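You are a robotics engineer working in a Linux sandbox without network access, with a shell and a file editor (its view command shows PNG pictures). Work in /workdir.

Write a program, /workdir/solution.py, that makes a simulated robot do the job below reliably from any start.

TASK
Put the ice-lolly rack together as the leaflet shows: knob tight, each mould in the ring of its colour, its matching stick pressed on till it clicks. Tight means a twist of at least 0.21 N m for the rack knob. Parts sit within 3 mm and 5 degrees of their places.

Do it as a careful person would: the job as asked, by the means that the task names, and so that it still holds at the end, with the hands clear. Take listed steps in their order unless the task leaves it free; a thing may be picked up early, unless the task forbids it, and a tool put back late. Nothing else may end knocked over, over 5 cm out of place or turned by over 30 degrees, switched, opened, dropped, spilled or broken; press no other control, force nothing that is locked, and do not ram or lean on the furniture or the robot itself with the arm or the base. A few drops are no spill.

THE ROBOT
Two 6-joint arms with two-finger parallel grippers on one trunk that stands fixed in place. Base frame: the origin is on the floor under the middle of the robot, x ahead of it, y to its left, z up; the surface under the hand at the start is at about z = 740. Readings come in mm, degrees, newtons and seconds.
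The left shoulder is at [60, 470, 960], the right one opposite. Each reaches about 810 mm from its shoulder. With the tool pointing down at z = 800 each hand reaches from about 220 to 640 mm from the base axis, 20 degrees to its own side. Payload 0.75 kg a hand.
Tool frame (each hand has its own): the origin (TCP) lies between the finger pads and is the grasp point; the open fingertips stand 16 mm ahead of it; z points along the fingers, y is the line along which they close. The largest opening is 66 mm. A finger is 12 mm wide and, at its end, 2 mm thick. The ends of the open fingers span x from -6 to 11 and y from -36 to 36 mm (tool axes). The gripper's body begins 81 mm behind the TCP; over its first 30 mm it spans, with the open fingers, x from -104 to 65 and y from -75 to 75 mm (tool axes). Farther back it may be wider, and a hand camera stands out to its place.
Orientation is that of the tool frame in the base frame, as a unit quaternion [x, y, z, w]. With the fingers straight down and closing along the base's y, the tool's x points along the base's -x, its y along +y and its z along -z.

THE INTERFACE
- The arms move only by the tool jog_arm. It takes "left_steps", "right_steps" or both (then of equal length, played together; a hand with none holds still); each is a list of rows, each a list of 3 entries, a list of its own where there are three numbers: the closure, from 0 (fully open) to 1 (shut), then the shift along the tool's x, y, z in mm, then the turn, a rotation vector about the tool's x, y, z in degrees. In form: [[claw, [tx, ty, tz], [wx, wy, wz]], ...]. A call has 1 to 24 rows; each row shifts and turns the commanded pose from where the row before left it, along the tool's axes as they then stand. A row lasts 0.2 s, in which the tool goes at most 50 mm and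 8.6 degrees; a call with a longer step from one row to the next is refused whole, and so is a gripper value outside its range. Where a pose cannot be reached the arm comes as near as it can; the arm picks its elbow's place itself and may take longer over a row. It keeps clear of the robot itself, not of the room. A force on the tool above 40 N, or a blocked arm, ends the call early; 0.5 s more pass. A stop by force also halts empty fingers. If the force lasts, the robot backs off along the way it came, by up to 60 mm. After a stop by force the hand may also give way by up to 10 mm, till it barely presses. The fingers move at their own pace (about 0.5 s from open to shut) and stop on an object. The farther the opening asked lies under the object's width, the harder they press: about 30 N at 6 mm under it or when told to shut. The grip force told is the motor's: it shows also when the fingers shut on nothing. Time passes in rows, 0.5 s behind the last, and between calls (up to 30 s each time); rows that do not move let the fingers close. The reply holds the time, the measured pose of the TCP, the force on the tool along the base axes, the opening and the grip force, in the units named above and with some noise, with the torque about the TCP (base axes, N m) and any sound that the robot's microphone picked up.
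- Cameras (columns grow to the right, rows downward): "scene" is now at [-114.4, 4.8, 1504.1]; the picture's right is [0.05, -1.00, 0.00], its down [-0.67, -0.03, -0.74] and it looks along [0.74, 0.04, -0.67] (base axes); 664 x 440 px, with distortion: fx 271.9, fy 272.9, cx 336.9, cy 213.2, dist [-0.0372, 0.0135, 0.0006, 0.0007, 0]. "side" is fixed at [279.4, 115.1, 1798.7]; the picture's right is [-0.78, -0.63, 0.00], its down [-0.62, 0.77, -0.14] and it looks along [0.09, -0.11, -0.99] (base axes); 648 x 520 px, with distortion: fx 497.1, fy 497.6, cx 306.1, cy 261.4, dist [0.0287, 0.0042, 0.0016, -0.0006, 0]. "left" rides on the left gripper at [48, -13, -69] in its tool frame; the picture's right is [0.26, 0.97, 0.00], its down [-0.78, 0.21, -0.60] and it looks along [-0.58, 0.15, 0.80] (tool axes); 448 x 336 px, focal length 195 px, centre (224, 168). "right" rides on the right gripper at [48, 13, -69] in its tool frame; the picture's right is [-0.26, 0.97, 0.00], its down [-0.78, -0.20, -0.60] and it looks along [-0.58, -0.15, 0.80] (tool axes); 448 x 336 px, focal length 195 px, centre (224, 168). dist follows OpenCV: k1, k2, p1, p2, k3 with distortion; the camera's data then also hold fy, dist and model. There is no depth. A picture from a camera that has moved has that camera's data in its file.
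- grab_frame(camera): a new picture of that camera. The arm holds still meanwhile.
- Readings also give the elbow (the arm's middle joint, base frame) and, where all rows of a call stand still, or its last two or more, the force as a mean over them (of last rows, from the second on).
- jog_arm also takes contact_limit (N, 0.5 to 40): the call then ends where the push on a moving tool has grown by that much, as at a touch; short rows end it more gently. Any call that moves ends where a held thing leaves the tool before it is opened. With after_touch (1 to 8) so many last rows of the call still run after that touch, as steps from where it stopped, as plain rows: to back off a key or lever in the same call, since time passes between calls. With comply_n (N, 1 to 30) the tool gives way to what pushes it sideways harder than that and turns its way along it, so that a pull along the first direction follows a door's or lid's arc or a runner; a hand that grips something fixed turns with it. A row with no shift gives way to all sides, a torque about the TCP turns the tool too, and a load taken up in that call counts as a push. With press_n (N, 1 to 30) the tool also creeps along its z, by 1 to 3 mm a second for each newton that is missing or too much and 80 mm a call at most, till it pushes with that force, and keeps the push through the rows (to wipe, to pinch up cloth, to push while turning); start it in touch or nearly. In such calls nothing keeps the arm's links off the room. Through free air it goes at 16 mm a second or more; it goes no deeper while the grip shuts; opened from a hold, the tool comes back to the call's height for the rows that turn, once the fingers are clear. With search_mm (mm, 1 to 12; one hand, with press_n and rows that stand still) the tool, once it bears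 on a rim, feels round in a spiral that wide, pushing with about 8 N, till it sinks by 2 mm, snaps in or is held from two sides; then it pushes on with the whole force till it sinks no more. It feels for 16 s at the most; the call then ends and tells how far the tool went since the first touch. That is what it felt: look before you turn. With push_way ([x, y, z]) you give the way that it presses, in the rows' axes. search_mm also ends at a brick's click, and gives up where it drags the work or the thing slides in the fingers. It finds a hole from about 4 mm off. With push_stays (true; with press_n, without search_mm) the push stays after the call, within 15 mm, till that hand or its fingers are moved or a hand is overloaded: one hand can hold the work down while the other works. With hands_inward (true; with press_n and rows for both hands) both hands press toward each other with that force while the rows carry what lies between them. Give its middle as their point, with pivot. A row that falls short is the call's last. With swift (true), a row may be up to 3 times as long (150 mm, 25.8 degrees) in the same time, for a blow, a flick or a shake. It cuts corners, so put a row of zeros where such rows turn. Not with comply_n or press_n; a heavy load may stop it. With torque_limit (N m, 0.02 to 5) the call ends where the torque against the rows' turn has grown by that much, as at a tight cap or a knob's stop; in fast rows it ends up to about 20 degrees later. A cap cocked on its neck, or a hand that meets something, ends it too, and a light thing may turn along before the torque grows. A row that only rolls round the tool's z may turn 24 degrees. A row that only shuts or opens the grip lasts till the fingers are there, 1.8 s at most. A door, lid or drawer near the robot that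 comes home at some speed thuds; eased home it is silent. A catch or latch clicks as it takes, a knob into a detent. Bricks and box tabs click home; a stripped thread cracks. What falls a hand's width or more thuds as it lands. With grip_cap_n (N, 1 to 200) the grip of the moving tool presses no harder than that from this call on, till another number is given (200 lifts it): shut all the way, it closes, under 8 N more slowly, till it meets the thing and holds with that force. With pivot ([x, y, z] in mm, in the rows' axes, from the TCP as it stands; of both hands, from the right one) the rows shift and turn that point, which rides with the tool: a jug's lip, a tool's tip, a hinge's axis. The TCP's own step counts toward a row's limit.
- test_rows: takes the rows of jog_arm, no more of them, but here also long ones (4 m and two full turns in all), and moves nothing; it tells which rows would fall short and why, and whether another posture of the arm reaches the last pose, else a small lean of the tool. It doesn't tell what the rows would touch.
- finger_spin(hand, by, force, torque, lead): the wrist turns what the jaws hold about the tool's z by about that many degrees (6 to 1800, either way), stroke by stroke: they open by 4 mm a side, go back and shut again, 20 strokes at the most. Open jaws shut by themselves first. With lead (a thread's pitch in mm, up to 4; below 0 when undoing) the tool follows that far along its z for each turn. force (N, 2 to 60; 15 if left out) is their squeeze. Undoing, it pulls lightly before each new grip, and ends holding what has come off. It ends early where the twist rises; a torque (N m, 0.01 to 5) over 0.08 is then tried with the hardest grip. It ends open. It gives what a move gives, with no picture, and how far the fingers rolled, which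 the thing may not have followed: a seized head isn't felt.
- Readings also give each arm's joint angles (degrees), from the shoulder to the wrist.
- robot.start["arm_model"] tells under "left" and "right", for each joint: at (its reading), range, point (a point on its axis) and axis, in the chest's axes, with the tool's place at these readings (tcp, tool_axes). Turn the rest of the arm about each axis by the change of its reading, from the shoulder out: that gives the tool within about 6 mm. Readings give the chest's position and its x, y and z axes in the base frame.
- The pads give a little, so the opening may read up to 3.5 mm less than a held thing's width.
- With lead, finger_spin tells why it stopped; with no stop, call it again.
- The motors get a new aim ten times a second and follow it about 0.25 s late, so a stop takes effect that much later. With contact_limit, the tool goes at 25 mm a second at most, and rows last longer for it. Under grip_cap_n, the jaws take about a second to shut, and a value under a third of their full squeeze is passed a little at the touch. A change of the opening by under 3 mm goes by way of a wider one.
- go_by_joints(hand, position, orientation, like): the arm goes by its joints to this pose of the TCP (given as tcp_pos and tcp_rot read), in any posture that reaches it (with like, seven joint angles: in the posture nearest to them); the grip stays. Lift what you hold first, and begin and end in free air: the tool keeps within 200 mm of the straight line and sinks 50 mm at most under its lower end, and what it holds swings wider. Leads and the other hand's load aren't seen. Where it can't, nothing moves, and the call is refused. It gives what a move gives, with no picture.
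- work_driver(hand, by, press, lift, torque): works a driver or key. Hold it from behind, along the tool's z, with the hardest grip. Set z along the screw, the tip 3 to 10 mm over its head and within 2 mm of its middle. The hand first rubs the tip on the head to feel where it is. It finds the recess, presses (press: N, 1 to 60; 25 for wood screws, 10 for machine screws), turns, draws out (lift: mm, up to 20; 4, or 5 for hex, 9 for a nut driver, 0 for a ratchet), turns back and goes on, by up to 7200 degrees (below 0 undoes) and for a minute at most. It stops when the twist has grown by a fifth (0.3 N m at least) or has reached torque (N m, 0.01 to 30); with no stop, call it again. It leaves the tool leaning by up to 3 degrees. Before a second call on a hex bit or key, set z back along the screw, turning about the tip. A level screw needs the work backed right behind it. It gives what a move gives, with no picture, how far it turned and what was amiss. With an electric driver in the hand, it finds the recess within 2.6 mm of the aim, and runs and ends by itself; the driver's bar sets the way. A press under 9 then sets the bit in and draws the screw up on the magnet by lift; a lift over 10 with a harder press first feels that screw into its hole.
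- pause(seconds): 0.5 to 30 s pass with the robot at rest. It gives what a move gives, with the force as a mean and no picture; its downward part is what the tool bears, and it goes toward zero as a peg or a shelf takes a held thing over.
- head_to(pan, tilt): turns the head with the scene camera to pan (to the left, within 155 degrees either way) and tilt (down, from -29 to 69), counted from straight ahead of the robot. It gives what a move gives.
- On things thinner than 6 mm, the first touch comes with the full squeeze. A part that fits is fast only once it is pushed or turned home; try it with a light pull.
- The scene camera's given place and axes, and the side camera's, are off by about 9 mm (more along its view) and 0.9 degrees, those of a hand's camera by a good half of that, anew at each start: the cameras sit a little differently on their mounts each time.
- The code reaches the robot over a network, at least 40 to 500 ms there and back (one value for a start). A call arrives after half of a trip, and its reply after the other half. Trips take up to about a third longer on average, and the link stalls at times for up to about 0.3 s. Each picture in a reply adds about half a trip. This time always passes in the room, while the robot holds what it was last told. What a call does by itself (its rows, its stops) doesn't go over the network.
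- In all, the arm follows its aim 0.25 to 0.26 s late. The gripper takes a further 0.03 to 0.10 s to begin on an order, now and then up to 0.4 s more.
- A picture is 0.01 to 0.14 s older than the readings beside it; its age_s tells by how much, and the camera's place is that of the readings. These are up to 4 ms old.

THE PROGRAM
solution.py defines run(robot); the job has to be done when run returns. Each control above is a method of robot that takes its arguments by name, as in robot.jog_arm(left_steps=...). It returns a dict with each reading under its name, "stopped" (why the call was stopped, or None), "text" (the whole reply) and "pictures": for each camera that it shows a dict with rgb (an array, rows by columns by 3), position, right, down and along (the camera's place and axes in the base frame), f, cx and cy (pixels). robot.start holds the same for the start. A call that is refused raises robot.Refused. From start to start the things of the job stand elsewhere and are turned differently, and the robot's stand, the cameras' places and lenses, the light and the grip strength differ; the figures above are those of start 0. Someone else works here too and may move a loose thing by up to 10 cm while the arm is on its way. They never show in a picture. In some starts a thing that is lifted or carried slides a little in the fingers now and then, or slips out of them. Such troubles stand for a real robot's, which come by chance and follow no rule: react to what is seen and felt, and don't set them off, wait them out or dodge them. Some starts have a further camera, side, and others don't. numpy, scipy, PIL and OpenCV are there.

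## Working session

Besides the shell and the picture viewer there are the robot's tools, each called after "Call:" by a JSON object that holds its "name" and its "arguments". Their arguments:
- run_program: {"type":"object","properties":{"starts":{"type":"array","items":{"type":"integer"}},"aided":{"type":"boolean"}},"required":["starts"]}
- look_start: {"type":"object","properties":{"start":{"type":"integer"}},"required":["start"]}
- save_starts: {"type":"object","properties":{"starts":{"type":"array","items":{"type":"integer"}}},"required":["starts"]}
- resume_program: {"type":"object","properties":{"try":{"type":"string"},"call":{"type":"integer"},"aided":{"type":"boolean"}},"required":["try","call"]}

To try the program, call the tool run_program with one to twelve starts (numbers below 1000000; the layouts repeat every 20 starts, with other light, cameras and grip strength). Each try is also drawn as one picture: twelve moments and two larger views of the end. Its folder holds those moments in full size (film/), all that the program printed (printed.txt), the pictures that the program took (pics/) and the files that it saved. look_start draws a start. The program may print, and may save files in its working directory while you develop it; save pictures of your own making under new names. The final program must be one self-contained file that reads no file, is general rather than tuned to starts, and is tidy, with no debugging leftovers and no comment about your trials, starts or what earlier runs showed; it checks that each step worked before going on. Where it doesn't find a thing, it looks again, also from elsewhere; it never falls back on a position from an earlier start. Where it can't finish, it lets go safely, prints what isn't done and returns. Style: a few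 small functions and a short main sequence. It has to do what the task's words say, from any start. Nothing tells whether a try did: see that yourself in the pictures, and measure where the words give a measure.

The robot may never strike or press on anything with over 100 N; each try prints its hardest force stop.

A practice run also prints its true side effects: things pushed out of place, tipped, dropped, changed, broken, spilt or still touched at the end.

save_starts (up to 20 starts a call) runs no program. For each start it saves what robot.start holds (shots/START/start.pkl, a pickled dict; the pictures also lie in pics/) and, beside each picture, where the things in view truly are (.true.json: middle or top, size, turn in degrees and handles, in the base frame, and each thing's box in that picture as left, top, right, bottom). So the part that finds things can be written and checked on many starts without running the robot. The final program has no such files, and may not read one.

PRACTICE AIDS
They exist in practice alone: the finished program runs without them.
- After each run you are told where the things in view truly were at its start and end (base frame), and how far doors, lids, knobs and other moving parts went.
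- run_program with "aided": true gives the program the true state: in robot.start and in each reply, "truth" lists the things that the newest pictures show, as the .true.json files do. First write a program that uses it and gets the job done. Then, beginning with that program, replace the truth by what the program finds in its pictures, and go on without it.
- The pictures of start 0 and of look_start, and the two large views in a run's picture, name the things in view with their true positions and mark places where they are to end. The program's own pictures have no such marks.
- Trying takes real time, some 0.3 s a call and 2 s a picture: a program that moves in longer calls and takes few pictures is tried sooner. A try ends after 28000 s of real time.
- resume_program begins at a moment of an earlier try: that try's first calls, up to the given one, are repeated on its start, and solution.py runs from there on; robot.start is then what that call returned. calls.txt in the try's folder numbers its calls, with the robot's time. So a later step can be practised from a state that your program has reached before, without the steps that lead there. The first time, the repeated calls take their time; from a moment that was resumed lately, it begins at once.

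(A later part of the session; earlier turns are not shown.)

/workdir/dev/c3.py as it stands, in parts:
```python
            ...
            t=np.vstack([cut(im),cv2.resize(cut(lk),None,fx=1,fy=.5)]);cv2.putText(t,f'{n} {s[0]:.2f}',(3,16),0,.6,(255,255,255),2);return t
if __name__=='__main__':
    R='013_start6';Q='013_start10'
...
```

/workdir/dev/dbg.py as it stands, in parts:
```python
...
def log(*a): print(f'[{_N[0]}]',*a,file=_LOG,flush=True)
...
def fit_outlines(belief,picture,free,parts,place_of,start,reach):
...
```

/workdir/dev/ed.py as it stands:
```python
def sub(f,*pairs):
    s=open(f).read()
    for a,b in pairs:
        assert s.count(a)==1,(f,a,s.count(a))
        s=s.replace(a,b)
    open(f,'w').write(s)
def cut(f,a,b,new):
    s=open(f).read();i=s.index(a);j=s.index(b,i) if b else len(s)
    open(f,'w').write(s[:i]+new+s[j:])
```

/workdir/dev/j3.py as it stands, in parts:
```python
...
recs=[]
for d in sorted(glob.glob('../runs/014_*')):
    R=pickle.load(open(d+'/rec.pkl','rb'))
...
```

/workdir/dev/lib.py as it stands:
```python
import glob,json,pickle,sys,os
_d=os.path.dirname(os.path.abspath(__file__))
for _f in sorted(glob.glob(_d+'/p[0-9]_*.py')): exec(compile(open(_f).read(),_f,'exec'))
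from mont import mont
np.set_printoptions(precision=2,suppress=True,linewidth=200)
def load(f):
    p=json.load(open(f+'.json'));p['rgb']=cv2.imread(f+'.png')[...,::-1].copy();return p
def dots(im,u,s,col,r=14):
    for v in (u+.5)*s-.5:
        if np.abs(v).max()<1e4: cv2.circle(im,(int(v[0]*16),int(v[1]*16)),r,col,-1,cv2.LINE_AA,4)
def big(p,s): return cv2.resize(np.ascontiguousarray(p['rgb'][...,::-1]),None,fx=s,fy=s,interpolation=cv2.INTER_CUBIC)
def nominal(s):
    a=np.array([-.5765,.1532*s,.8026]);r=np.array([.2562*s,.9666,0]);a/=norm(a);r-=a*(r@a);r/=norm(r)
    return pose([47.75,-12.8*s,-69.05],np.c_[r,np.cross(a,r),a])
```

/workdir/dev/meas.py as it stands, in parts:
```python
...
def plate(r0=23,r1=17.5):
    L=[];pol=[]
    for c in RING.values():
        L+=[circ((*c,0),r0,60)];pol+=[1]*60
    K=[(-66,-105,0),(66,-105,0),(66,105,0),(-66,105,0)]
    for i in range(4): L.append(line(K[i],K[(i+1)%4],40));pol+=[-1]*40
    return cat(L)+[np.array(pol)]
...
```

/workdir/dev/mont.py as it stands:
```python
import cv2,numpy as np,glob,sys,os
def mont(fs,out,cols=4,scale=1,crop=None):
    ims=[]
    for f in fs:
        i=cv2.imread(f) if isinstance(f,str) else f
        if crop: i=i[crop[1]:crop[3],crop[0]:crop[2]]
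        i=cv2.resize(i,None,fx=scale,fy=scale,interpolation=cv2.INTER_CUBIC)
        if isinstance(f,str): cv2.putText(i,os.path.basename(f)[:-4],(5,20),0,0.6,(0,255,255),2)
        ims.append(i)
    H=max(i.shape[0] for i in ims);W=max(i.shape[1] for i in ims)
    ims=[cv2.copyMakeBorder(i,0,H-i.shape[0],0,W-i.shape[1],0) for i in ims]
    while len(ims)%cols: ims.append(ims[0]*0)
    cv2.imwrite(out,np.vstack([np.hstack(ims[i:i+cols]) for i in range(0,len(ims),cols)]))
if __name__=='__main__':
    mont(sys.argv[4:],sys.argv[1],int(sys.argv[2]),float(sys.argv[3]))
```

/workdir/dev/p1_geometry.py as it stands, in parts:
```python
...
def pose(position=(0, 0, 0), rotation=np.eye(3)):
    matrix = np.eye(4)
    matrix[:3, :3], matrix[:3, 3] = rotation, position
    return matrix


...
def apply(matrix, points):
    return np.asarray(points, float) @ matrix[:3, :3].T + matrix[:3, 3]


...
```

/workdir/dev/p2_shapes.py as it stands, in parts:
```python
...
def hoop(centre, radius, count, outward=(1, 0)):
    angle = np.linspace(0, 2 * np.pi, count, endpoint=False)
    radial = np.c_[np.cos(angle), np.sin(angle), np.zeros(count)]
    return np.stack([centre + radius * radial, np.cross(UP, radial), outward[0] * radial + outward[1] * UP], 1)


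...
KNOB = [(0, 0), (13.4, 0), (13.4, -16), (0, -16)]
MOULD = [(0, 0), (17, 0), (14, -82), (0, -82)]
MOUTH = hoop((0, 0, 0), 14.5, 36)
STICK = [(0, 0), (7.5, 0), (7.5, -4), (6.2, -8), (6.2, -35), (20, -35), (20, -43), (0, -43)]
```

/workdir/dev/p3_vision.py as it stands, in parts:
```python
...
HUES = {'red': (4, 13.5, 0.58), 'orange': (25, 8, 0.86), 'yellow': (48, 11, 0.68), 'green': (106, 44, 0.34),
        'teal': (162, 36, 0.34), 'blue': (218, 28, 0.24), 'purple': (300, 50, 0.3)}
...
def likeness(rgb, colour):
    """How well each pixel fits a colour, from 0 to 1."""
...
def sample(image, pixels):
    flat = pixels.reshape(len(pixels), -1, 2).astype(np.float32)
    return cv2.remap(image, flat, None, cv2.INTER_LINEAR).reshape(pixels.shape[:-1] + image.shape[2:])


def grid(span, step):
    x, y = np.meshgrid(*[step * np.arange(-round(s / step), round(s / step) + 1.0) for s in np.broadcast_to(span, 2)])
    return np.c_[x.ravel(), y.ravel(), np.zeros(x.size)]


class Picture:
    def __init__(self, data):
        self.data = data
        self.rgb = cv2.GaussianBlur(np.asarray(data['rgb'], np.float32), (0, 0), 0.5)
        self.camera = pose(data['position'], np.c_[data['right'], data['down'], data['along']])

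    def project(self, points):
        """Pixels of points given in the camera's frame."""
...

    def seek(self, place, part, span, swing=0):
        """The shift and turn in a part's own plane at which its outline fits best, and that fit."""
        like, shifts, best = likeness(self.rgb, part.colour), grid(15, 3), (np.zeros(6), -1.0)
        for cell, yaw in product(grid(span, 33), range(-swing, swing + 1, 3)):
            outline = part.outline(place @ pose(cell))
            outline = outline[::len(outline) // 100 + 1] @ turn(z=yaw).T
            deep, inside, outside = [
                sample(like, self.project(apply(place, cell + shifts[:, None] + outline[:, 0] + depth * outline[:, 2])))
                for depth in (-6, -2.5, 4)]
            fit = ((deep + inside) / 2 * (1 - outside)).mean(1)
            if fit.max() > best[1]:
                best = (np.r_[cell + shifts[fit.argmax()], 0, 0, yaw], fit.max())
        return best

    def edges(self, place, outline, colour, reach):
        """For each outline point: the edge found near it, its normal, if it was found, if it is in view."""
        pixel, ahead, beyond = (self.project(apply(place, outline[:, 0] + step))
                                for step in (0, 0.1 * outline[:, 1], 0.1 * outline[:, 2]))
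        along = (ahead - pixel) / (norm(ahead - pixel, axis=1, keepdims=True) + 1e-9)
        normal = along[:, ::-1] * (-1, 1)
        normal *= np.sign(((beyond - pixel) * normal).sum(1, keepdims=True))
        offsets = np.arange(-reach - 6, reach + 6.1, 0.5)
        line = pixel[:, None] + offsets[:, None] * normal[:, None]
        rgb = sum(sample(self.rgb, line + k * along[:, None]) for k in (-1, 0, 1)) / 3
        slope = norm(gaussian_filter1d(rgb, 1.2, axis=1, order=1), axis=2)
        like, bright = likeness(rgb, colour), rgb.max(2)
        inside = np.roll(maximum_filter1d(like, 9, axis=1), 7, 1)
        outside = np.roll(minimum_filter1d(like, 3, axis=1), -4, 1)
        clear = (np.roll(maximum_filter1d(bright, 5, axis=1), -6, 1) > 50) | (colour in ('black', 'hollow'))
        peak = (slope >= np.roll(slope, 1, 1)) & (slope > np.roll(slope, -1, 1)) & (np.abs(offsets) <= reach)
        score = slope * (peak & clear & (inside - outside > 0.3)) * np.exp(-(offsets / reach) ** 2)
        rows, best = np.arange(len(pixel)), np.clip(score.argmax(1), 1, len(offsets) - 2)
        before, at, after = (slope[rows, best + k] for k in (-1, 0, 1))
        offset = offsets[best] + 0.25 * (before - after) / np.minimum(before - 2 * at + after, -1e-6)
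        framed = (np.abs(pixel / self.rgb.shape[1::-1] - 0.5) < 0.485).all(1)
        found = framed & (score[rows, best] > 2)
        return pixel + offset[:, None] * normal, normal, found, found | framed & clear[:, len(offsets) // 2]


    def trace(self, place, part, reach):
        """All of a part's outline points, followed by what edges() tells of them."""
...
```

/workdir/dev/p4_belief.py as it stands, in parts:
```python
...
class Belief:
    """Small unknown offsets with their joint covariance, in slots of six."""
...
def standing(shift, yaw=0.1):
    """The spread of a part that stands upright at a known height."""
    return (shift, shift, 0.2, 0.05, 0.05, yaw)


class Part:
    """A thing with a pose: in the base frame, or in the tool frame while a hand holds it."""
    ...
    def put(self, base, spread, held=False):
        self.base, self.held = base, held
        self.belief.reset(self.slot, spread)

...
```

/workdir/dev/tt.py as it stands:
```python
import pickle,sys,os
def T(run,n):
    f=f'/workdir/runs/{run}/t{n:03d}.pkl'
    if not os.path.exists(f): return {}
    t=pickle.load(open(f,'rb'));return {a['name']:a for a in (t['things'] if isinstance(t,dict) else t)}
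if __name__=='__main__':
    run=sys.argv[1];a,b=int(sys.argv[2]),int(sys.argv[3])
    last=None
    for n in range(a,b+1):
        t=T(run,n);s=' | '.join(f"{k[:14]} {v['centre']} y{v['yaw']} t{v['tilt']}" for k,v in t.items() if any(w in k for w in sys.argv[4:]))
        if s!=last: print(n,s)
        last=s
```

```bash
cd /workdir/dev; sed -i 's/(6.2, -35), (20, -35), (20, -43)/(6.2, -35), (19.5, -35), (19.5, -43)/' p2_shapes.py; sed -n 55,84p ../runs/014_start1/log.txt | cut -c1-230; python3 tt.py 014_start1 1 90 stand | tail -12; echo; sed -n 12,30p ../runs/014_start5/log.txt | cut -c1-230;  python3 tt.py 014_start5 1 28 stand; echo; sed -n 606,626p ../runs/014_start7/log.txt | cut -c1-230; python3 tt.py 014_start7 1 570 "yellow lolly st"
```

```text
[54] l move [261.7   7.2 816.7]  err [ 0.8 -1.7  1.7] [-0.5  0.2 -0. ] F [0.1, -2.2, 6.7] w 30.7 t 80.4
[55] l move [261.7   7.2 810.7]  err [ 1.5 -3.1  6.1] [-0.9 -0.5  0.1] F [1.1, -3.1, 8.7] w 30.7 t 81.4
[56] fit plate* 0.88 d[0.  0.1 0.8] at[-41.9 -33.    8.6][  -0.3 -176.    -0.2]; stand 0.41 d[-0.  -0.1  0.1] at[304.  -26.1 752. ][-0.  -0.  -0.1];
[57] l move [261.8   7.1 835.8]  err [ 1.4  0.5 -1.2] [0.3 0.1 0.2] F [-1.0, -0.6, -8.8] w 30.7 t 82.9
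[58] fit plate* 0.91 d[0.  0.1 0.5] at[-41.9 -33.    8.2][  -0.4 -176.3   -0.4]; stand 0.35 d[0.2 0.2 0.1] at[304. -26. 752.][-0.  -0.  -0.1];
[59] l move [261.8   7.2 828.7]  err [ 0.4 -0.3  0.8] [-0.1  0.1 -0.1] F [0.2, -3.7, 4.6] w 30.7 t 84.2
[60] l move [261.8   7.2 822.7]  err [ 0.8 -0.4  0.1] [-0.1 -0.1  0.2] F [0.8, -3.6, 4.2] w 30.7 t 85.2
[61] fit plate* 0.89 d[0.  0.  0.1] at[-41.9 -32.9   8.1][  -0.4 -176.4   -0.4]; stand 0.42 d[-0.1 -0.4  0.8] at[304.  -26.1 752. ][-0.  -0.  -0.1];
[62] l move [261.9   7.1 816.6]  err [ 0.9 -0.6  0.8] [-0.   0.   0.2] F [-4.8, 10.9, 3.7] w 30.7 t 86.5
[63] l move [261.9   7.1 810.6]  err [ 1.2 -0.9  4.2] [-0.1  0.   0.2] F [-2.2, 5.5, 8.5] w 30.7 t 87.5
[64] fit plate* 0.55 d[-0.2  0.2  1.1] at[-41.8 -32.8   7.2][  -0.6 -177.4   -1.6]; stand 0.40 d[ 0.  -0.   0.2] at[303.9 -26.1 752. ][-0.  -0.  -0.1];
[65] l move [262.1   7.  835.9]  err [-0.3 -1.3 -1.7] [ 0.  -0.2  0. ] F [-1.1, 0.7, -8.6] w 30.7 t 89.1
[66] fit plate* 0.89 d[0.2 0.1 2.1] at[-42.  -32.7   5.4][  -0.8 -179.7   -1.6]; stand 0.38 d[0.3 0.3 0.4] at[303.9 -26.  752. ][-0.  -0.  -0.1];
[67] l move [262.3   7.  828.8]  err [-0.3 -0.1 -0.7] [0.3 0.3 0.1] F [-7.4, 17.6, 0.8] w 30.7 t 90.4
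[68] l move [262.3   7.  822.8]  err [ 0.  -0.9  0.6] [ 0.  -0.1  0. ] F [1.3, -2.3, 4.3] w 30.7 t 91.4
[69] fit plate* 0.90 d[0.1 0.1 0.4] at[-42.1 -32.6   5. ][  -0.8 -179.8   -1.6]; stand 0.49 d[-0.2 -0.2  0.2] at[303.9 -26.1 752. ][-0.  -0.  -0.1];
[70] l move [262.2   7.  816.5]  err [ 0.  -0.3  1.3] [ 0.  -0.2  0.1] F [1.8, -3.1, 4.4] w 30.7 t 92.7
[71] l move [262.2   7.  810.5]  err [-0.  -0.3  0.2] [ 0.  -0.1  0. ] F [2.3, -3.3, 3.5] w 30.7 t 93.7
[72] l move [262.2   7.  804.5]  err [-1.1  0.6 -0.8] [ 0.2  0.1 -0. ] F [-0.7, 2.0, 2.0] w 30.7 t 94.6
[73] l move [262.2   7.  798.5]  err [-0.5  0.1 -0.5] [0.1 0.  0. ] F [-4.1, 10.0, 2.9] w 30.7 t 95.6
[74] fit plate* 0.88 d[-0.1 -0.1  1.6] at[-42.  -32.7   3.7][  0.8 178.1   1.2]; stand 0.22 d[-0.  -0.2  0.3] at[303.8 -26.  752. ][-0.  -0.  -0.1];
[74] fit plate* 0.88 d[-0.1 -0.1  1.6] at[-42.  -32.7   3.7][  0.8 178.1   1.2];
[74] TROUBLE Trouble('the stand is not where it was')
[75] l move [261.7   7.1 970. ]  err [-0.   0.4 -2. ] [ 0.1  0.2 -0. ] F [0.5, 1.3, -8.5] w 30.7 t 99.6
[76] l move [579.6 267.2 878.5]  err [-1.1 -1.3 -2.3] [0.  0.2 0. ] F [-26.6, 10.1, -2.6] w 30.7 t 105.1
[77] l move [579.6 267.2 833.5]  err [ 0.9 -1.6 -1.1] [-0.1  0.2 -0.3] F [4.1, -2.5, 4.5] w 30.7 t 106.7
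[78] l move [579.6 267.2 803.5]  err [ 0.5 -1.6 -0.4] [-0.1  0.3 -0.1] F [3.9, -1.4, 3.7] w 30.7 t 108.9
[79] l move [579.6 267.2 780.5]  err [ 0.2 -0.5 -0.9] [ 0.1 -0.2 -0.2] F [4.6, -0.6, 3.3] w 30.7 t 110.7
[80] l move [579.8 266.7 779.6]  err [-0.6 -0.3 -1.5] [-0.1  0.1  0.1] F [-6.0, 2.3, -3.0] w 30.7 t 111.5
[81] l grip 52.0 51.8 0.2 [578.4 266.2 778.9]
1 lolly stand [458.0, -8.0, 774.0] y-86.0 t0
25 lolly stand [459.0, -8.0, 774.0] y-86.0 t0
26 lolly stand [309.0, -27.0, 774.0] y-91.0 t0
27 lolly stand [308.0, -28.0, 774.0] y-91.0 t0
28 lolly stand [308.0, -28.0, 774.0] y-90.0 t0

[14] TRUTH lolly stand [493.0, -18.0, 774.0] -88.0 0
[14] TRUTH lolly rack plate [627.0, 230.0, 770.0] -90.0 0
[14] TRUTH rack knob [627.0, 85.0, 767.0] 180.0 0
[14] === STEP draw_stand_near
[16] fit stand 0.69 d[-14.1 -12.7  -0.5] at[482.3 -10.5 752. ][-0.  -0.   3.9];
[17] l move [456.5  -6.  879.7]  err [ 0.5 -0.4 -1.4] [0.2 0.2 0.2] F [4.6, -4.7, 3.3] w 52.1 t 33.1
[18] fit stand 0.79 d[ 3.4  4.1 -1. ] at[492.3  -8.1 752. ][-0.  0.  2.];
[19] l move [492.3  -8.1 847. ]  err [-2.  -0.1 -2.6] [ 0.2  0.2 -0. ] F [-0.5, 0.8, 1.2] w 52.1 t 36.0
[20] fit stand 0.00 d[0. 0. 0.] at[492.3  -8.1 752. ][-0.  0.  2.];
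[20] TROUBLE Trouble('the stand is not where it was')
[21] l move [490.   -7.9 844.3]  err [0.3 0.1 0.6] [0.1 0.1 0. ] F [-9.4, 10.3, -2.5] w 52.1 t 37.2
[22] l grip 52.0 52.1 0.1 [490.3  -8.  845.3]
[23] l move [490.3  -8.  930. ]  err [-0.  -0.5  0.5] [ 0.  -0.   0.2] F [-1.2, 2.1, -7.7] w 52.1 t 40.3
[24] r move [ 331.8 -419.4 1000.1]  err [-0.1 -0.2  1.3] [ 0.2 -0.5 -0.1] F [-4.5, -1.3, -4.6] w 52.1 t 41.2
[25] r grip 52.0 52.1 0.0 [ 331.9 -419.5 1001.6]
[25] === STEP draw_stand_near
[27] fit stand 0.01 d[-0.1 -0.8  0. ] at[492.3  -8.8 752. ][-0.   0.   2.1];
[28] l move [471.   12.1 930. ]  err [-0.1  0.3 -2.6] [0.2 0.1 0.1] F [-8.0, 9.5, -5.0] w 52.1 t 45.7
[30] fit stand 0.93 d[-97.    7.4  -0. ] at[399.9  -1.6 752. ][-0.   0.   7.2];
1 lolly stand [493.0, -18.0, 774.0] y-88.0 t0
19 lolly stand [397.0, -11.0, 774.0] y-83.0 t0

[545] r move [362.7  54.8 901.3]  err [-0.6  0.1 -0.1] [-0.2  0.1  0.3] F [-0.8, -1.1, -7.1] w 51.6 t 716.4
[546] fit plate 0.50 d[-0.2  0.  -0.2] at[319.5 -11.7 795.2][-0.   0.  -0.7];
[546] fit green stick 0.62 d[-0.   0.1 -0.4] at[362.3  53.9 870.4][ 0.2  0.1 57.3];
[546] UPRIGHT True green stick [-0.   0.1 -0.3]
[546] TRUTH green lolly stick [364.0, 49.0, 827.0] -176.0 1
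[546] TRUTH green lolly mould [365.0, 49.0, 793.0] -179.0 0
[546] TRUTH green lolly stick [364.0, 49.0, 827.0] -176.0 1
[546] === STEP fit_stick yellow
[547] r move [362.3  54.7 930. ]  err [-0.4  0.7  0.6] [0.1 0.  0.1] F [-1.4, -1.8, -7.2] w 51.6 t 719.0
[549] fit yellow stick 0.25 d[13.1 -2.9  0.1] at[ 504.  -209.9  852. ][ 0.   0.  57.3];
[551] fit yellow stick 0.28 d[14.5 -1.4  0. ] at[ 505.5 -208.4  852. ][-0.   0.  57.3];
[557] fit yellow stick 0.30 d[15.2 -2.1  0.2] at[ 505.9 -209.1  852. ][-0.   0.  57.3];
[557] TROUBLE Trouble('the yellow stick was not found')
[558] l move [ 330.3  420.2 1002. ]  err [0.4 0.1 0.4] [-0.1 -0.  -0. ] F [4.1, -1.9, 1.7] w 51.8 t 729.9
[559] l grip 52.0 51.8 0.0 [ 330.8  420.3 1002.4]
[560] r move [ 460.5 -234.  1034.5]  err [0.6 1.2 0.5] [ 0.2 -0.3  0.3] F [7.3, 4.7, 3.0] w 51.6 t 731.4
[561] r grip 52.0 51.6 0.1 [ 461.1 -232.8 1034.9]
[561] === STEP fit_stick yellow
[563] fit yellow stick 0.67 d[18.1 12.6 -0.2] at[ 509.  -194.4  852. ][-0.   0.  57.3];
[564] r move [ 509.  -194.4  909.5]  err [2.2 1.6 2. ] [ 0.4 -0.6 -0.1] F [-11.6, -6.5, 0.2] w 51.6 t 735.8
[565] fit yellow stick 0.64 d[ 0.  -0.  -0.5] at[ 509.1 -194.3  852. ][-0.  -0.  57.3];
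1 yellow lolly s [509.0, -200.0, 807.0] y-176.0 t0
```

```bash
cd /workdir/dev; R=../runs/014_start7; python3 mont.py ../v/a.png 2 1.2 $R/o549_0.jpg $R/o551_0.jpg $R/o557_0.jpg $R/o563_0.jpg
```

```text
(no output)
```

View /workdir/v/a.png

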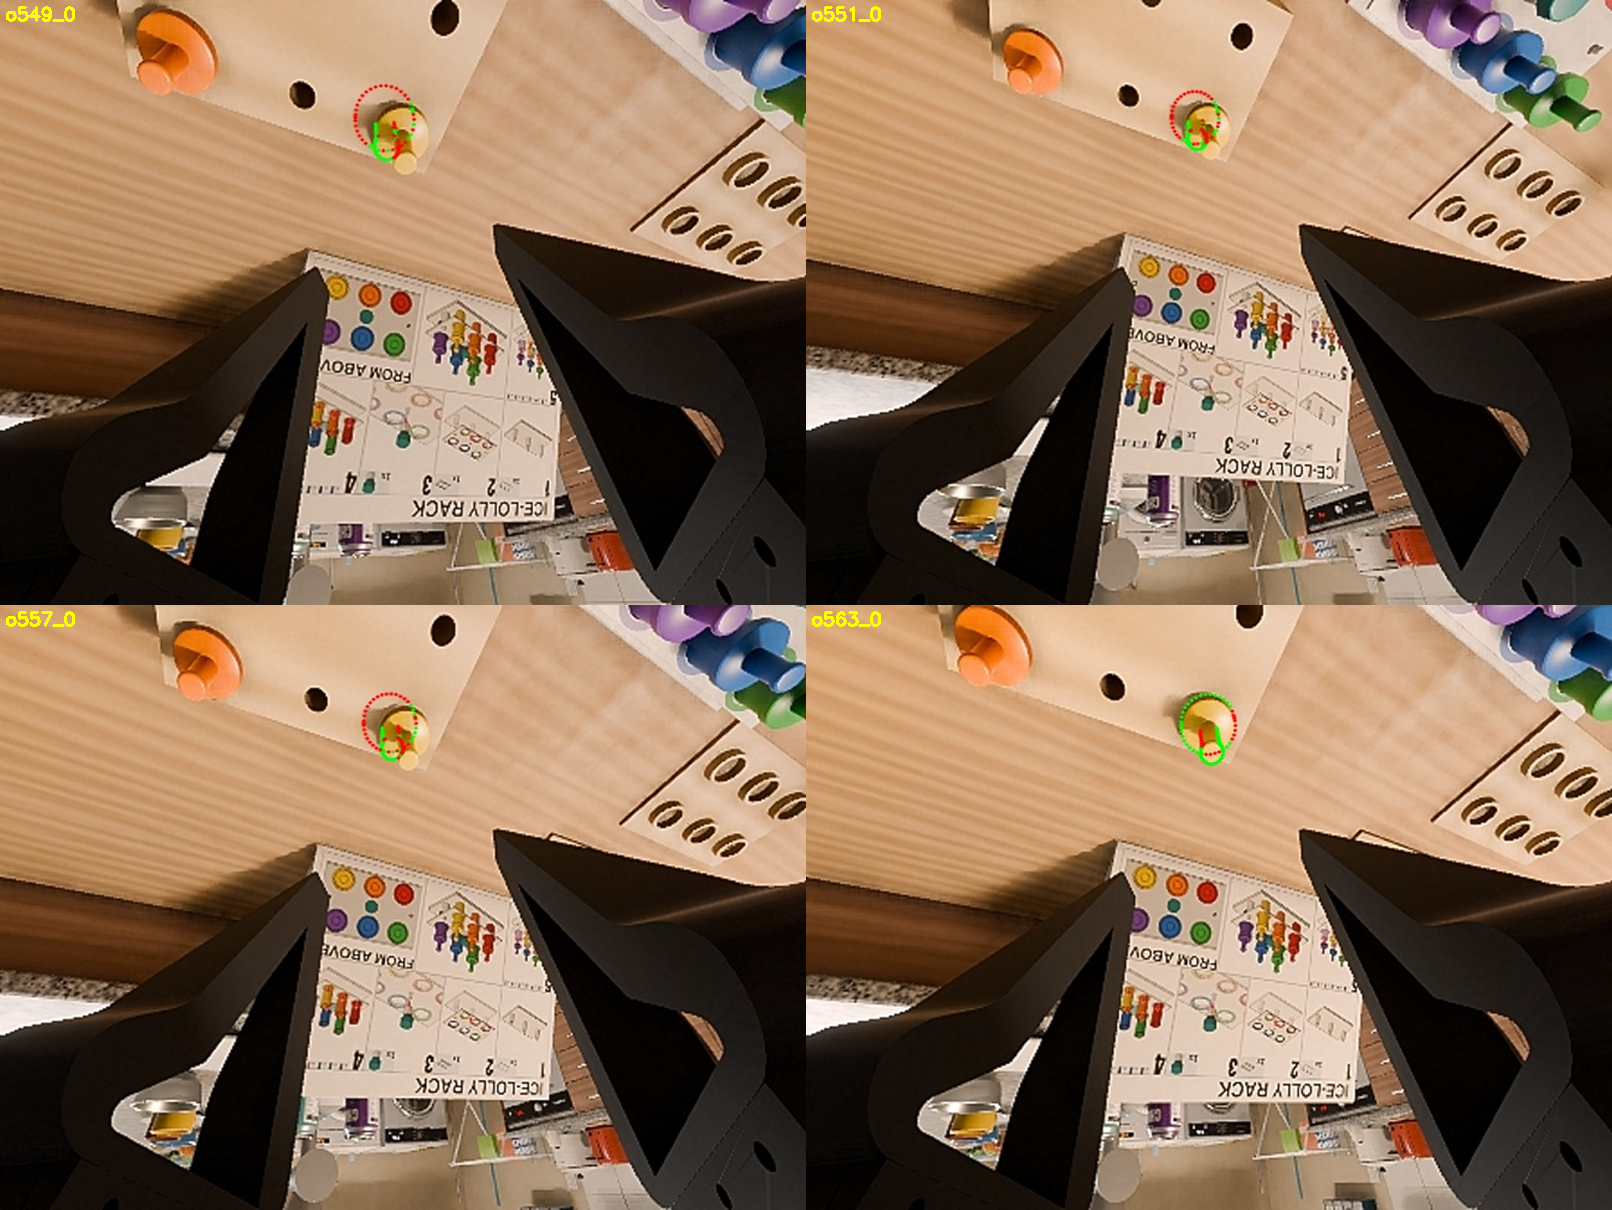

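```bash
cd /workdir/dev; cat > j4.py <<'E'
from lib import *
ims=[]
for n in (549,557):
    im=cv2.imread(f'../runs/014_start7/r{n}.png');rgb=cv2.GaussianBlur(im[...,::-1].astype(np.float32),(0,0),.5)
    hsv=cv2.cvtColor(rgb,cv2.COLOR_RGB2HSV)
    c=(slice(0,120),slice(50,290))
    g=lambda a:cv2.cvtColor(np.clip(a,0,255).astype(np.uint8),cv2.COLOR_GRAY2BGR)[c]
    ims+=[im[c],g(likeness(rgb,'yellow')*255),g((hsv[...,0]-15)*7),g(hsv[...,1]*255)]
    for p in ((232,70),(215,80),(225,62),(225,90),(180,50),(300,100),(110,25),(87,42)): print(p,hsv[p[1],p[0]],end='; ')
    print()
mont(ims,'../v/a.png',2,3)
E
python3 j4.py
```

```text
(232, 70) [ 29.71   0.21 236.99]; (215, 80) [ 39.42   0.58 220.26]; (225, 62) [ 38.77   0.59 224.03]; (225, 90) [ 36.63   0.45 228.2 ]; (180, 50) [ 29.43   0.27 220.2 ]; (300, 100) [ 27.13   0.34 208.5 ]; (110, 25) [ 21.76   0.63 241.95]; (87, 42) [ 22.32   0.66 242.23]; 
(232, 70) [ 29.4    0.21 248.58]; (215, 80) [ 38.44   0.54 229.69]; (225, 62) [ 38.77   0.6  228.75]; (225, 90) [ 34.94   0.43 240.77]; (180, 50) [23.78  0.69 56.78]; (300, 100) [ 26.99   0.34 216.95]; (110, 25) [ 28.42   0.93 226.93]; (87, 42) [ 28.78   0.46 203.21]; 
```

View /workdir/v/a.png

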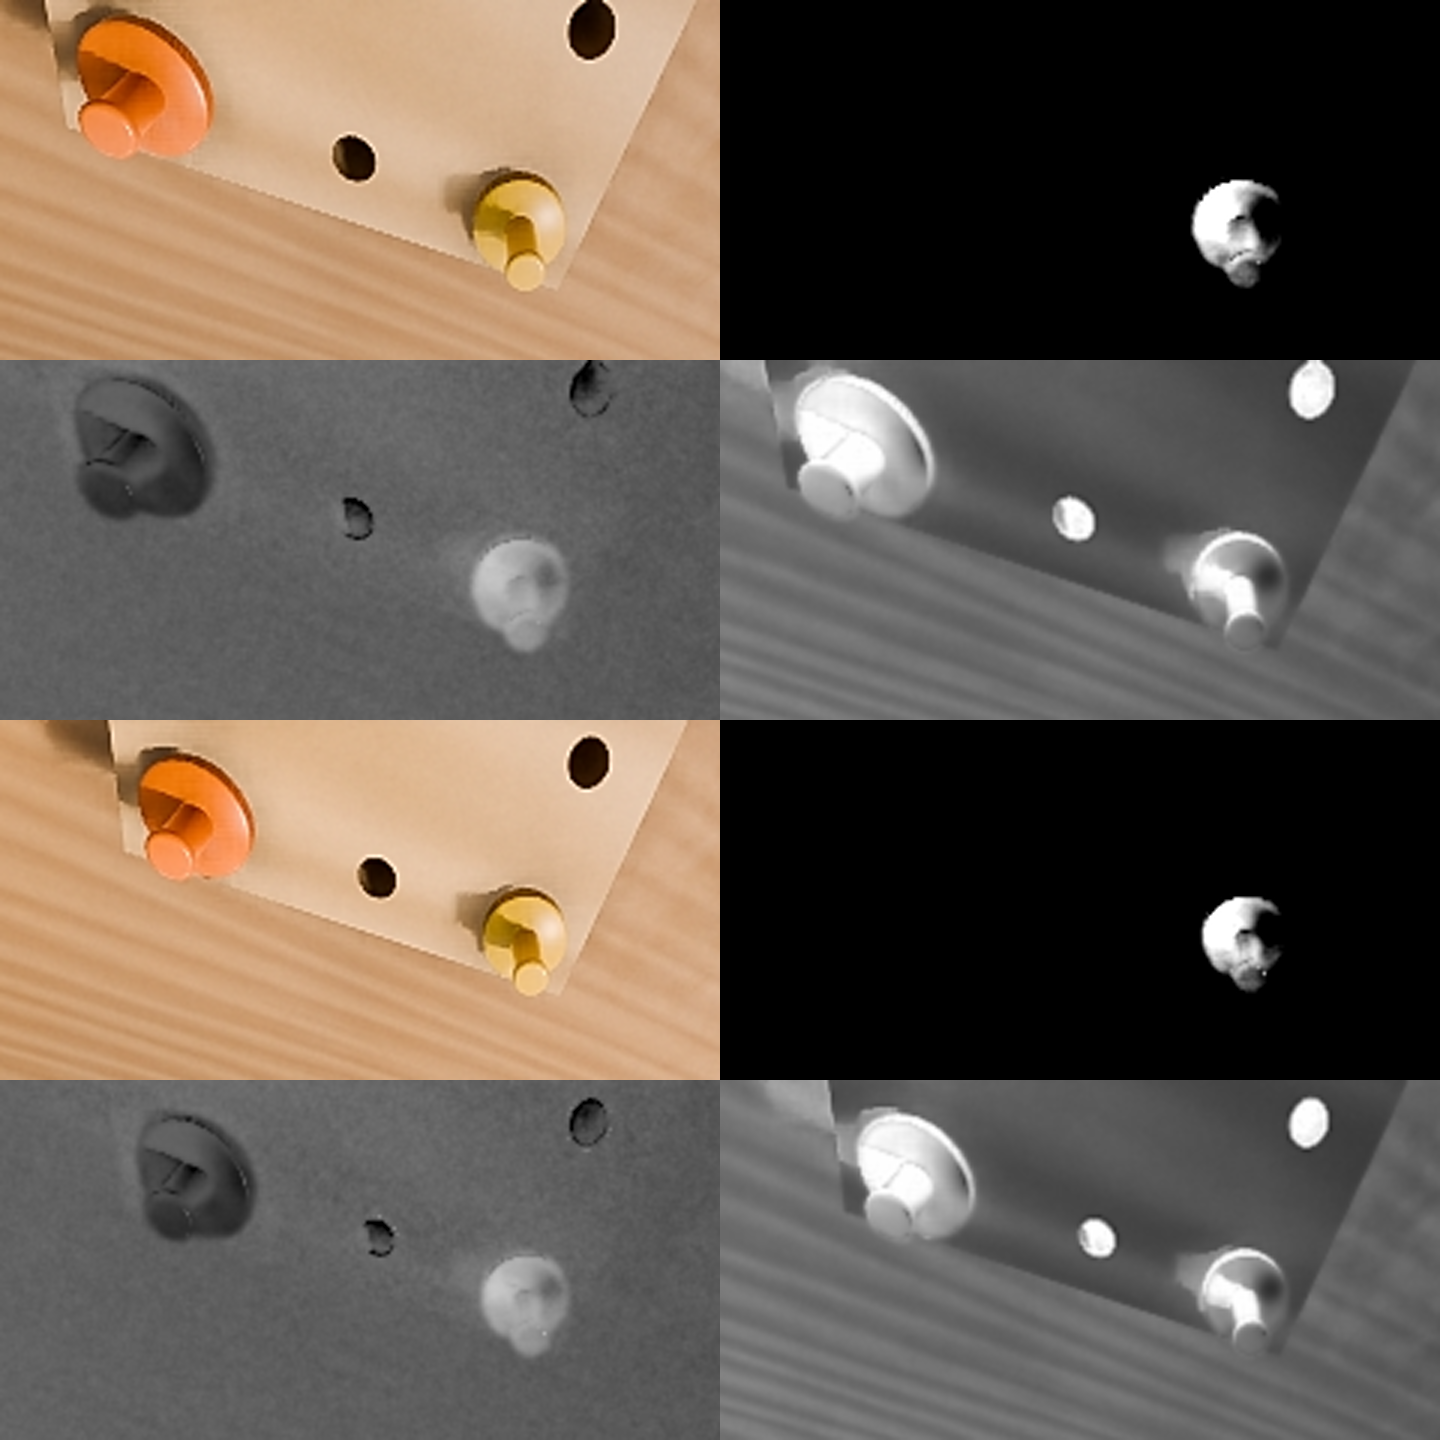

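```bash
cd /workdir/dev; ls -d ../runs/01[0-4]*; cat > j5.py <<'E'
from lib import *
def hsv(c): return cv2.cvtColor(np.float32(c).reshape(-1,1,3),cv2.COLOR_RGB2HSV)[:,0]
for d in sorted(glob.glob('../runs/01[2-4]_*')):
    if not os.path.exists(d+'/rec.pkl'): continue
    R=pickle.load(open(d+'/rec.pkl','rb'))
    whites={};cols={}
    L=open(d+'/log.txt').read()
    for r in R:
        if r['k'] or not os.path.exists(f"{d}/r{r['n']:03d}.png"): continue
        data=dict(r['data']);data['rgb']=cv2.imread(f"{d}/r{r['n']:03d}.png")[...,::-1].copy();pic=Picture(data)
        cam='L' if np.dot(np.cross(data['right'],[0,0,1]),[0,0,0])==0 and (f"[{r['n']-1}] l " in L or f"[{r['n']-1}] r " not in L and not any('stick' in p[0] for p in r['parts']) and r['n']<430) else 'R'
        for (name,col,held,_,P),sh in zip(r['parts'],r['shares']):
            if sh<.5: continue
            if col=='white' and not held:
                u=pic.project(apply(P,grid((60,100),5)));ok=(np.abs(u/(448,336)-.5)<.49).all(1)
                if ok.sum()<200: continue
                c=sample(pic.rgb,u[ok][None])[0];c=c[(hsv(c)[:,1]<.25)&(c.max(1)>90)&(c.max(1)<250)]
                if len(c)>100: w=np.median(c/c.mean(1,keepdims=True),0);whites.setdefault(cam,[]).append(w)
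            elif col in('yellow','orange','red') and not held:
                pts=hoop((0,0,-35),13,24)[:,0] if 'stick' in name else hoop((0,0,0),15.8,24)[:,0]
                cols.setdefault((cam,col),[]).append(sample(pic.rgb,pic.project(apply(P,pts))[None])[0])
    for cam,w in whites.items():
        w=np.array(w);g=w[0]
        s=f'{d[8:]:12}{cam} n{len(w):3} first{g} med{np.median(w,0)} sd{w.std(0)}'
        for col in ('yellow','orange','red'):
            if (cam,col) in cols:
                c=np.concatenate(cols[cam,col]);f=lambda c:np.percentile((hsv(c)[:,0]+60)%360-60,[10,50,90]).round().astype(int)
                s+=f' {col[0]}{f(c)}>{f(c/g)}'
        print(s)
E
python3 j5.py
```

```text
../runs/010_start0
../runs/011_start0
../runs/011_start27
../runs/012_start0
../runs/012_start10
../runs/012_start6
../runs/013_start0
../runs/013_start10
../runs/013_start6
../runs/014_start1
../runs/014_start2
../runs/014_start3
../runs/014_start4
../runs/014_start5
../runs/014_start7Traceback (most recent call last):
  File "/workdir/dev/j5.py", line 9, in <module>
    if r['k'] or not os.path.exists(f"{d}/r{r['n']:03d}.png"): continue
       ~^^^^^
KeyError: 'k'
```

```bash
cd /workdir/dev; sed -i "s/if r\['k'\] or/if r.get('k',0) or 'shares' not in r or/" j5.py; python3 j5.py
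```

```text
013_start0  L n  9 first[1.06 1.   0.95] med[1.05 1.   0.95] sd[0. 0. 0.]
013_start10 L n 33 first[1.06 1.   0.94] med[1.07 1.   0.94] sd[0.01 0.   0.01] y[39 41 43]>[42 44 46] o[21 25 26]>[22 26 28] r[ 5  6 11]>[ 4  6 11]
013_start10 R n 12 first[1.03 1.   0.97] med[1.02 1.   0.98] sd[0. 0. 0.]
013_start6  L n 43 first[1.01 1.01 0.98] med[1.01 1.01 0.98] sd[0.01 0.   0.01] y[43 45 47]>[43 45 47] o[26 28 30]>[26 27 29] r[ 6  9 12]>[ 5  9 11]
013_start6  R n  5 first[1.   1.01 1.  ] med[0.99 1.   1.  ] sd[0. 0. 0.]
014_start1  L n 54 first[0.99 1.   1.  ] med[0.99 1.   1.  ] sd[0.01 0.   0.01] y[44 46 48]>[43 45 48] o[25 27 29]>[24 27 29] r[4 7 9]>[3 7 9]
014_start1  R n 23 first[1.04 1.   0.96] med[1.04 1.   0.96] sd[0. 0. 0.] y[38 42 45]>[41 44 47] o[20 24 29]>[17 25 30] r[ 3  7 10]>[1 5 9]
014_start2  L n 64 first[1.03 1.   0.97] med[1.03 1.   0.97] sd[0.01 0.   0.01] y[42 44 47]>[44 46 49] o[24 26 28]>[25 27 29] r[ 7  9 12]>[ 7  9 12]
014_start2  R n 12 first[1.02 1.   0.98] med[1.02 1.   0.98] sd[0. 0. 0.] y[40 44 47]>[41 45 48] o[19 25 30]>[18 25 31] r[4 6 9]>[0 6 9]
014_start3  L n 60 first[1.01 1.   0.99] med[1.01 1.   0.99] sd[0.01 0.   0.01] y[44 46 48]>[44 46 48] o[25 27 29]>[25 27 29] r[ 5  7 10]>[ 5  7 10]
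014_start3  R n 18 first[1.02 1.   0.98] med[1.02 1.   0.98] sd[0. 0. 0.] y[39 43 47]>[41 44 48] o[19 25 29]>[18 25 30] r[3 5 9]>[1 4 9]
014_start4  L n 66 first[1. 1. 1.] med[1. 1. 1.] sd[0.01 0.   0.01] y[43 45 48]>[43 45 48] o[25 27 29]>[25 27 29] r[ 6  8 10]>[ 6  8 11]
014_start4  R n 16 first[1.01 1.   0.99] med[1.01 1.   0.99] sd[0. 0. 0.] y[39 43 47]>[41 44 48] o[18 23 29]>[17 24 30] r[2 5 8]>[1 4 8]
014_start5  L n 65 first[1.07 1.   0.94] med[1.07 1.   0.94] sd[0.01 0.   0.01] y[40 42 44]>[44 45 48] o[23 25 27]>[25 27 29] r[ 5  7 10]>[ 4  7 10]
014_start5  R n 14 first[1.04 1.   0.96] med[1.04 1.   0.96] sd[0. 0. 0.] y[37 42 45]>[40 44 47] o[20 24 28]>[17 24 29] r[ 5  8 10]>[ 2  6 10]
014_start7  L n 50 first[1.02 1.01 0.97] med[1.02 1.01 0.97] sd[0.01 0.   0.01] y[41 43 46]>[42 44 47] o[24 26 28]>[25 26 29] r[ 7 10 15]>[ 7 10 14]
014_start7  R n 13 first[1.08 0.99 0.92] med[1.08 0.99 0.93] sd[0.01 0.   0.01] y[33 38 43]>[40 44 47] o[19 23 25]>[18 24 28] r[ 5  8 12]>[ 2  6 10]
```

```bash
cd /workdir/dev; python3 - <<'E'
from ed import *
sub('p3_vision.py',
("""    def __init__(self, data):
        self.data = data
        self.rgb = cv2.GaussianBlur(np.asarray(data['rgb'], np.float32), (0, 0), 0.5)
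""","""    def __init__(self, data, cast=1.0):
        self.data = data
        self.rgb = cv2.GaussianBlur(np.float32(data['rgb']) / np.float32(cast), (0, 0), 0.5)
"""),
("""    def seek(self, place, part, span, swing=0):""","""    def cast(self, place):
        \"\"\"The colour cast that is left in the picture, from the face of the white stand or plate.\"\"\"
        rgb = sample(self.rgb, self.project(apply(place, grid((60, 95), 5)))[None])
        rgb = rgb[(likeness(rgb, 'white') > 0.2) & (rgb.max(2) < 245)]
        return np.median(rgb / rgb.mean(1, keepdims=True), 0) if len(rgb) > 50 else 1.0

    def seek(self, place, part, span, swing=0):"""),
("""[:, len(offsets) // 2]


    def trace""","""[:, len(offsets) // 2]

    def trace"""))
E
cat > j6.py <<'E'
from lib import *
from multiprocessing import Pool
SH={'stick':STICK,'mould':MOULD}
def cases(d):
    R=pickle.load(open(d+'/rec.pkl','rb'));out=[];cast={};cam='L'
    L=open(d+'/log.txt').read();nr=min([int(l[1:l.index(']')]) for l in L.split('\n') if 'STEP meet_rack' in l] or [9999])
    for r in R:
        if r.get('k',0) or not os.path.exists(f"{d}/r{r['n']:03d}.png"): continue
        cam='L' if r['n']<nr else 'R'
        name,col,held,_,P=r['parts'][0]
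        if held: continue
        data=dict(r['data']);data['rgb']=cv2.imread(f"{d}/r{r['n']:03d}.png")[...,::-1].copy()
        if col=='white' and cam not in cast and r['shares'][0]>.5: cast[cam]=Picture(data).cast(P)
        if col!='white' and r['shares'][0]>.45 and norm(P[:3,3])>170: out.append((d,r['n'],name,col,P,data,cast.get(cam,1)))
    return out
def one(a):
    (d,n,name,col,P,data,cast),wb,hues=a
    HUES.update(hues)
    pic=Picture(data,cast if wb else 1);rng=np.random.default_rng(n);res=[]
    for k in range(3):
        b=Belief(1);p=Part(b,name,col,SH.get(name.split()[-1],KNOB),0);off=np.r_[rng.uniform(-25,25,2),0];p.put(P@pose(off),standing(33))
        st=b.x.copy();st[p.slot],f=pic.seek(p.pose(),p,66)
        x,cov,sh=fit_outlines(b,pic,p.slot,[p],lambda x:[p.pose(x)],st,12)
        res.append((norm(st[:2]+off[:2]),norm(x[:2]+off[:2]),sh[0],f))
    return name,d,n,np.array(res)
if __name__=='__main__':
    C=[c for d in sorted(glob.glob('../runs/014_*'))+glob.glob('../runs/013_start[16]*') for c in cases(d)]
    H0=dict(HUES)
    for wb,h in ((0,H0),(1,H0),(1,{**H0,'orange':(24,9,.86),'red':(3,13,.58),'yellow':(48,12,.62)}),(1,{**H0,'orange':(24,9,.8),'red':(3,13,.55),'yellow':(48,12,.55)})):
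        with Pool(os.cpu_count()) as p: R=p.map(one,[(c,wb,h) for c in C])
        print('wb',wb)
        for nm in sorted({r[0] for r in R}):
            a=np.concatenate([r[3] for r in R if r[0]==nm])
            print(f'  {nm:13} n{len(a)} seekmax {a[:,0].max():.0f} bad {(a[:,1]>2).sum()} share {a[:,2].min():.2f}/{a[:,2].mean():.2f} f {a[:,3].min():.2f}/{a[:,3].mean():.2f}',end='\n' if 'stick' in nm or 'knob' in nm else ' |')
E
nproc; time python3 j6.py
```

```text
2
wb 0
  blue mould    n24 seekmax 21 bad 0 share 0.44/0.62 f 0.38/0.53 |  blue stick    n24 seekmax 4 bad 0 share 0.47/0.56 f 0.57/0.61
  green mould   n24 seekmax 6 bad 3 share 0.62/0.70 f 0.67/0.79 |  green stick   n24 seekmax 3 bad 0 share 0.51/0.57 f 0.55/0.60
  knob          n24 seekmax 3 bad 0 share 0.54/0.67 f 0.77/0.85
  orange mould  n24 seekmax 5 bad 0 share 0.64/0.72 f 0.67/0.76 |  orange stick  n15 seekmax 2 bad 0 share 0.45/0.53 f 0.53/0.59
  purple mould  n24 seekmax 14 bad 0 share 0.52/0.65 f 0.47/0.60 |  purple stick  n21 seekmax 4 bad 0 share 0.48/0.57 f 0.55/0.59
  red mould     n21 seekmax 11 bad 0 share 0.45/0.64 f 0.54/0.65 |  red stick     n18 seekmax 3 bad 0 share 0.49/0.57 f 0.57/0.61
  yellow mould  n24 seekmax 6 bad 6 share 0.71/0.83 f 0.76/0.86 |  yellow stick  n18 seekmax 4 bad 1 share 0.43/0.53 f 0.43/0.54
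wb 1
  blue mould    n24 seekmax 16 bad 0 share 0.49/0.65 f 0.45/0.56 |  blue stick    n24 seekmax 4 bad 0 share 0.47/0.55 f 0.58/0.61
  green mould   n24 seekmax 6 bad 3 share 0.66/0.71 f 0.74/0.82 |  green stick   n24 seekmax 3 bad 0 share 0.51/0.57 f 0.54/0.59
  knob          n24 seekmax 3 bad 0 share 0.50/0.67 f 0.78/0.86
  orange mould  n24 seekmax 7 bad 0 share 0.63/0.72 f 0.65/0.75 |  orange stick  n15 seekmax 2 bad 0 share 0.46/0.55 f 0.53/0.59
  purple mould  n24 seekmax 12 bad 0 share 0.52/0.65 f 0.50/0.61 |  purple stick  n21 seekmax 3 bad 0 share 0.48/0.57 f 0.55/0.59
  red mould     n21 seekmax 10 bad 0 share 0.44/0.63 f 0.54/0.64 |  red stick     n18 seekmax 3 bad 0 share 0.48/0.57 f 0.56/0.61
  yellow mould  n24 seekmax 6 bad 6 share 0.77/0.83 f 0.81/0.89 |  yellow stick  n18 seekmax 11 bad 4 share 0.21/0.49 f 0.44/0.53
wb 1
  blue mould    n24 seekmax 16 bad 0 share 0.49/0.65 f 0.45/0.56 |  blue stick    n24 seekmax 4 bad 0 share 0.47/0.55 f 0.58/0.61
  green mould   n24 seekmax 6 bad 3 share 0.66/0.71 f 0.74/0.82 |  green stick   n24 seekmax 3 bad 0 share 0.51/0.57 f 0.54/0.59
  knob          n24 seekmax 3 bad 0 share 0.50/0.67 f 0.78/0.86
  orange mould  n24 seekmax 7 bad 0 share 0.62/0.72 f 0.66/0.76 |  orange stick  n15 seekmax 2 bad 0 share 0.46/0.55 f 0.53/0.59
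  purple mould  n24 seekmax 12 bad 0 share 0.52/0.65 f 0.50/0.61 |  purple stick  n21 seekmax 3 bad 0 share 0.48/0.57 f 0.55/0.59
  red mould     n21 seekmax 13 bad 0 share 0.41/0.56 f 0.45/0.57 |  red stick     n18 seekmax 3 bad 0 share 0.48/0.57 f 0.56/0.61
  yellow mould  n24 seekmax 6 bad 6 share 0.79/0.85 f 0.81/0.88 |  yellow stick  n18 seekmax 8 bad 3 share 0.21/0.49 f 0.45/0.55
wb 1
  blue mould    n24 seekmax 16 bad 0 share 0.49/0.65 f 0.45/0.56 |  blue stick    n24 seekmax 4 bad 0 share 0.47/0.55 f 0.58/0.61
  green mould   n24 seekmax 6 bad 3 share 0.66/0.71 f 0.74/0.82 |  green stick   n24 seekmax 3 bad 0 share 0.51/0.57 f 0.54/0.59
  knob          n24 seekmax 3 bad 0 share 0.50/0.67 f 0.78/0.86
  orange mould  n24 seekmax 5 bad 0 share 0.64/0.72 f 0.71/0.79 |  orange stick  n15 seekmax 2 bad 0 share 0.45/0.53 f 0.54/0.59
  purple mould  n24 seekmax 12 bad 0 share 0.52/0.65 f 0.50/0.61 |  purple stick  n21 seekmax 3 bad 0 share 0.48/0.57 f 0.55/0.59
  red mould     n21 seekmax 13 bad 0 share 0.41/0.57 f 0.45/0.57 |  red stick     n18 seekmax 3 bad 0 share 0.48/0.57 f 0.56/0.62
  yellow mould  n24 seekmax 6 bad 6 share 0.81/0.86 f 0.79/0.83 |  yellow stick  n18 seekmax 7 bad 0 share 0.39/0.52 f 0.46/0.55
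real	2m12.276s
user	3m55.481s
sys	0m9.186s
```

```bash
cd /workdir/dev; python3 - <<'E'
from ed import *
sub('p3_vision.py',("fit = ((deep + inside) / 2 * (1 - outside)).mean(1)","fit = ((deep + inside) * (1.5 - outside)).mean(1)"))
s=open('j6.py').read()
s=s.replace("for wb,h in ((0,H0),(1,H0),(1,{**H0,'orange':(24,9,.86),'red':(3,13,.58),'yellow':(48,12,.62)}),","for wb,h in ((1,{**H0,'orange':(24,9,.83),'yellow':(48,11,.6)}),").replace("'red':(3,13,.55),'yellow':(48,12,.55)","'yellow':(48,11,.5)").replace(">2)",">4)")
s+="""        print([(r[1][8:],r[2],r[0],r[3][:,1].max().round()) for r in R if r[3][:,1].max()>4 or r[3][:,0].max()>9])
"""
open('j6.py','w').write(s)
E
time python3 j6.py
```

```text
wb 1
  blue mould    n24 seekmax 18 bad 0 share 0.49/0.65 f 1.35/1.69 |  blue stick    n24 seekmax 3 bad 0 share 0.47/0.55 f 2.10/2.19
  green mould   n24 seekmax 6 bad 0 share 0.66/0.71 f 2.24/2.47 |  green stick   n24 seekmax 3 bad 0 share 0.51/0.57 f 1.99/2.10
  knob          n24 seekmax 3 bad 0 share 0.50/0.67 f 2.35/2.58
  orange mould  n24 seekmax 6 bad 0 share 0.63/0.72 f 2.11/2.36 |  orange stick  n15 seekmax 2 bad 0 share 0.45/0.54 f 1.88/2.06
  purple mould  n24 seekmax 12 bad 0 share 0.52/0.65 f 1.50/1.85 |  purple stick  n21 seekmax 2 bad 0 share 0.48/0.57 f 2.00/2.09
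  red mould     n21 seekmax 10 bad 0 share 0.44/0.63 f 1.61/1.92 |  red stick     n18 seekmax 3 bad 0 share 0.48/0.57 f 2.05/2.16
  yellow mould  n24 seekmax 6 bad 0 share 0.80/0.85 f 2.52/2.69 |  yellow stick  n18 seekmax 9 bad 3 share 0.17/0.48 f 1.61/1.91
[('014_start1', 312, 'blue mould', np.float64(0.0)), ('014_start4', 217, 'purple mould', np.float64(0.0)), ('014_start5', 577, 'yellow stick', np.float64(15.0)), ('013_start10', 175, 'purple mould', np.float64(1.0)), ('013_start10', 203, 'blue mould', np.float64(1.0)), ('013_start10', 315, 'red mould', np.float64(1.0)), ('013_start6', 185, 'purple mould', np.float64(1.0))]
wb 1
  blue mould    n24 seekmax 18 bad 0 share 0.49/0.65 f 1.35/1.69 |  blue stick    n24 seekmax 3 bad 0 share 0.47/0.55 f 2.10/2.19
  green mould   n24 seekmax 6 bad 0 share 0.66/0.71 f 2.24/2.47 |  green stick   n24 seekmax 3 bad 0 share 0.51/0.57 f 1.99/2.10
  knob          n24 seekmax 3 bad 0 share 0.50/0.67 f 2.35/2.58
  orange mould  n24 seekmax 5 bad 0 share 0.64/0.72 f 2.18/2.40 |  orange stick  n15 seekmax 2 bad 0 share 0.45/0.53 f 1.91/2.07
  purple mould  n24 seekmax 12 bad 0 share 0.52/0.65 f 1.50/1.85 |  purple stick  n21 seekmax 2 bad 0 share 0.48/0.57 f 2.00/2.09
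  red mould     n21 seekmax 10 bad 0 share 0.44/0.63 f 1.61/1.92 |  red stick     n18 seekmax 3 bad 0 share 0.48/0.57 f 2.05/2.16
  yellow mould  n24 seekmax 6 bad 0 share 0.81/0.86 f 2.53/2.63 |  yellow stick  n18 seekmax 7 bad 0 share 0.42/0.51 f 1.61/1.93
[('014_start1', 312, 'blue mould', np.float64(0.0)), ('014_start4', 217, 'purple mould', np.float64(0.0)), ('013_start10', 175, 'purple mould', np.float64(1.0)), ('013_start10', 203, 'blue mould', np.float64(1.0)), ('013_start10', 315, 'red mould', np.float64(1.0)), ('013_start6', 185, 'purple mould', np.float64(1.0))]
real	1m13.526s
user	2m12.587s
sys	0m1.270s
```

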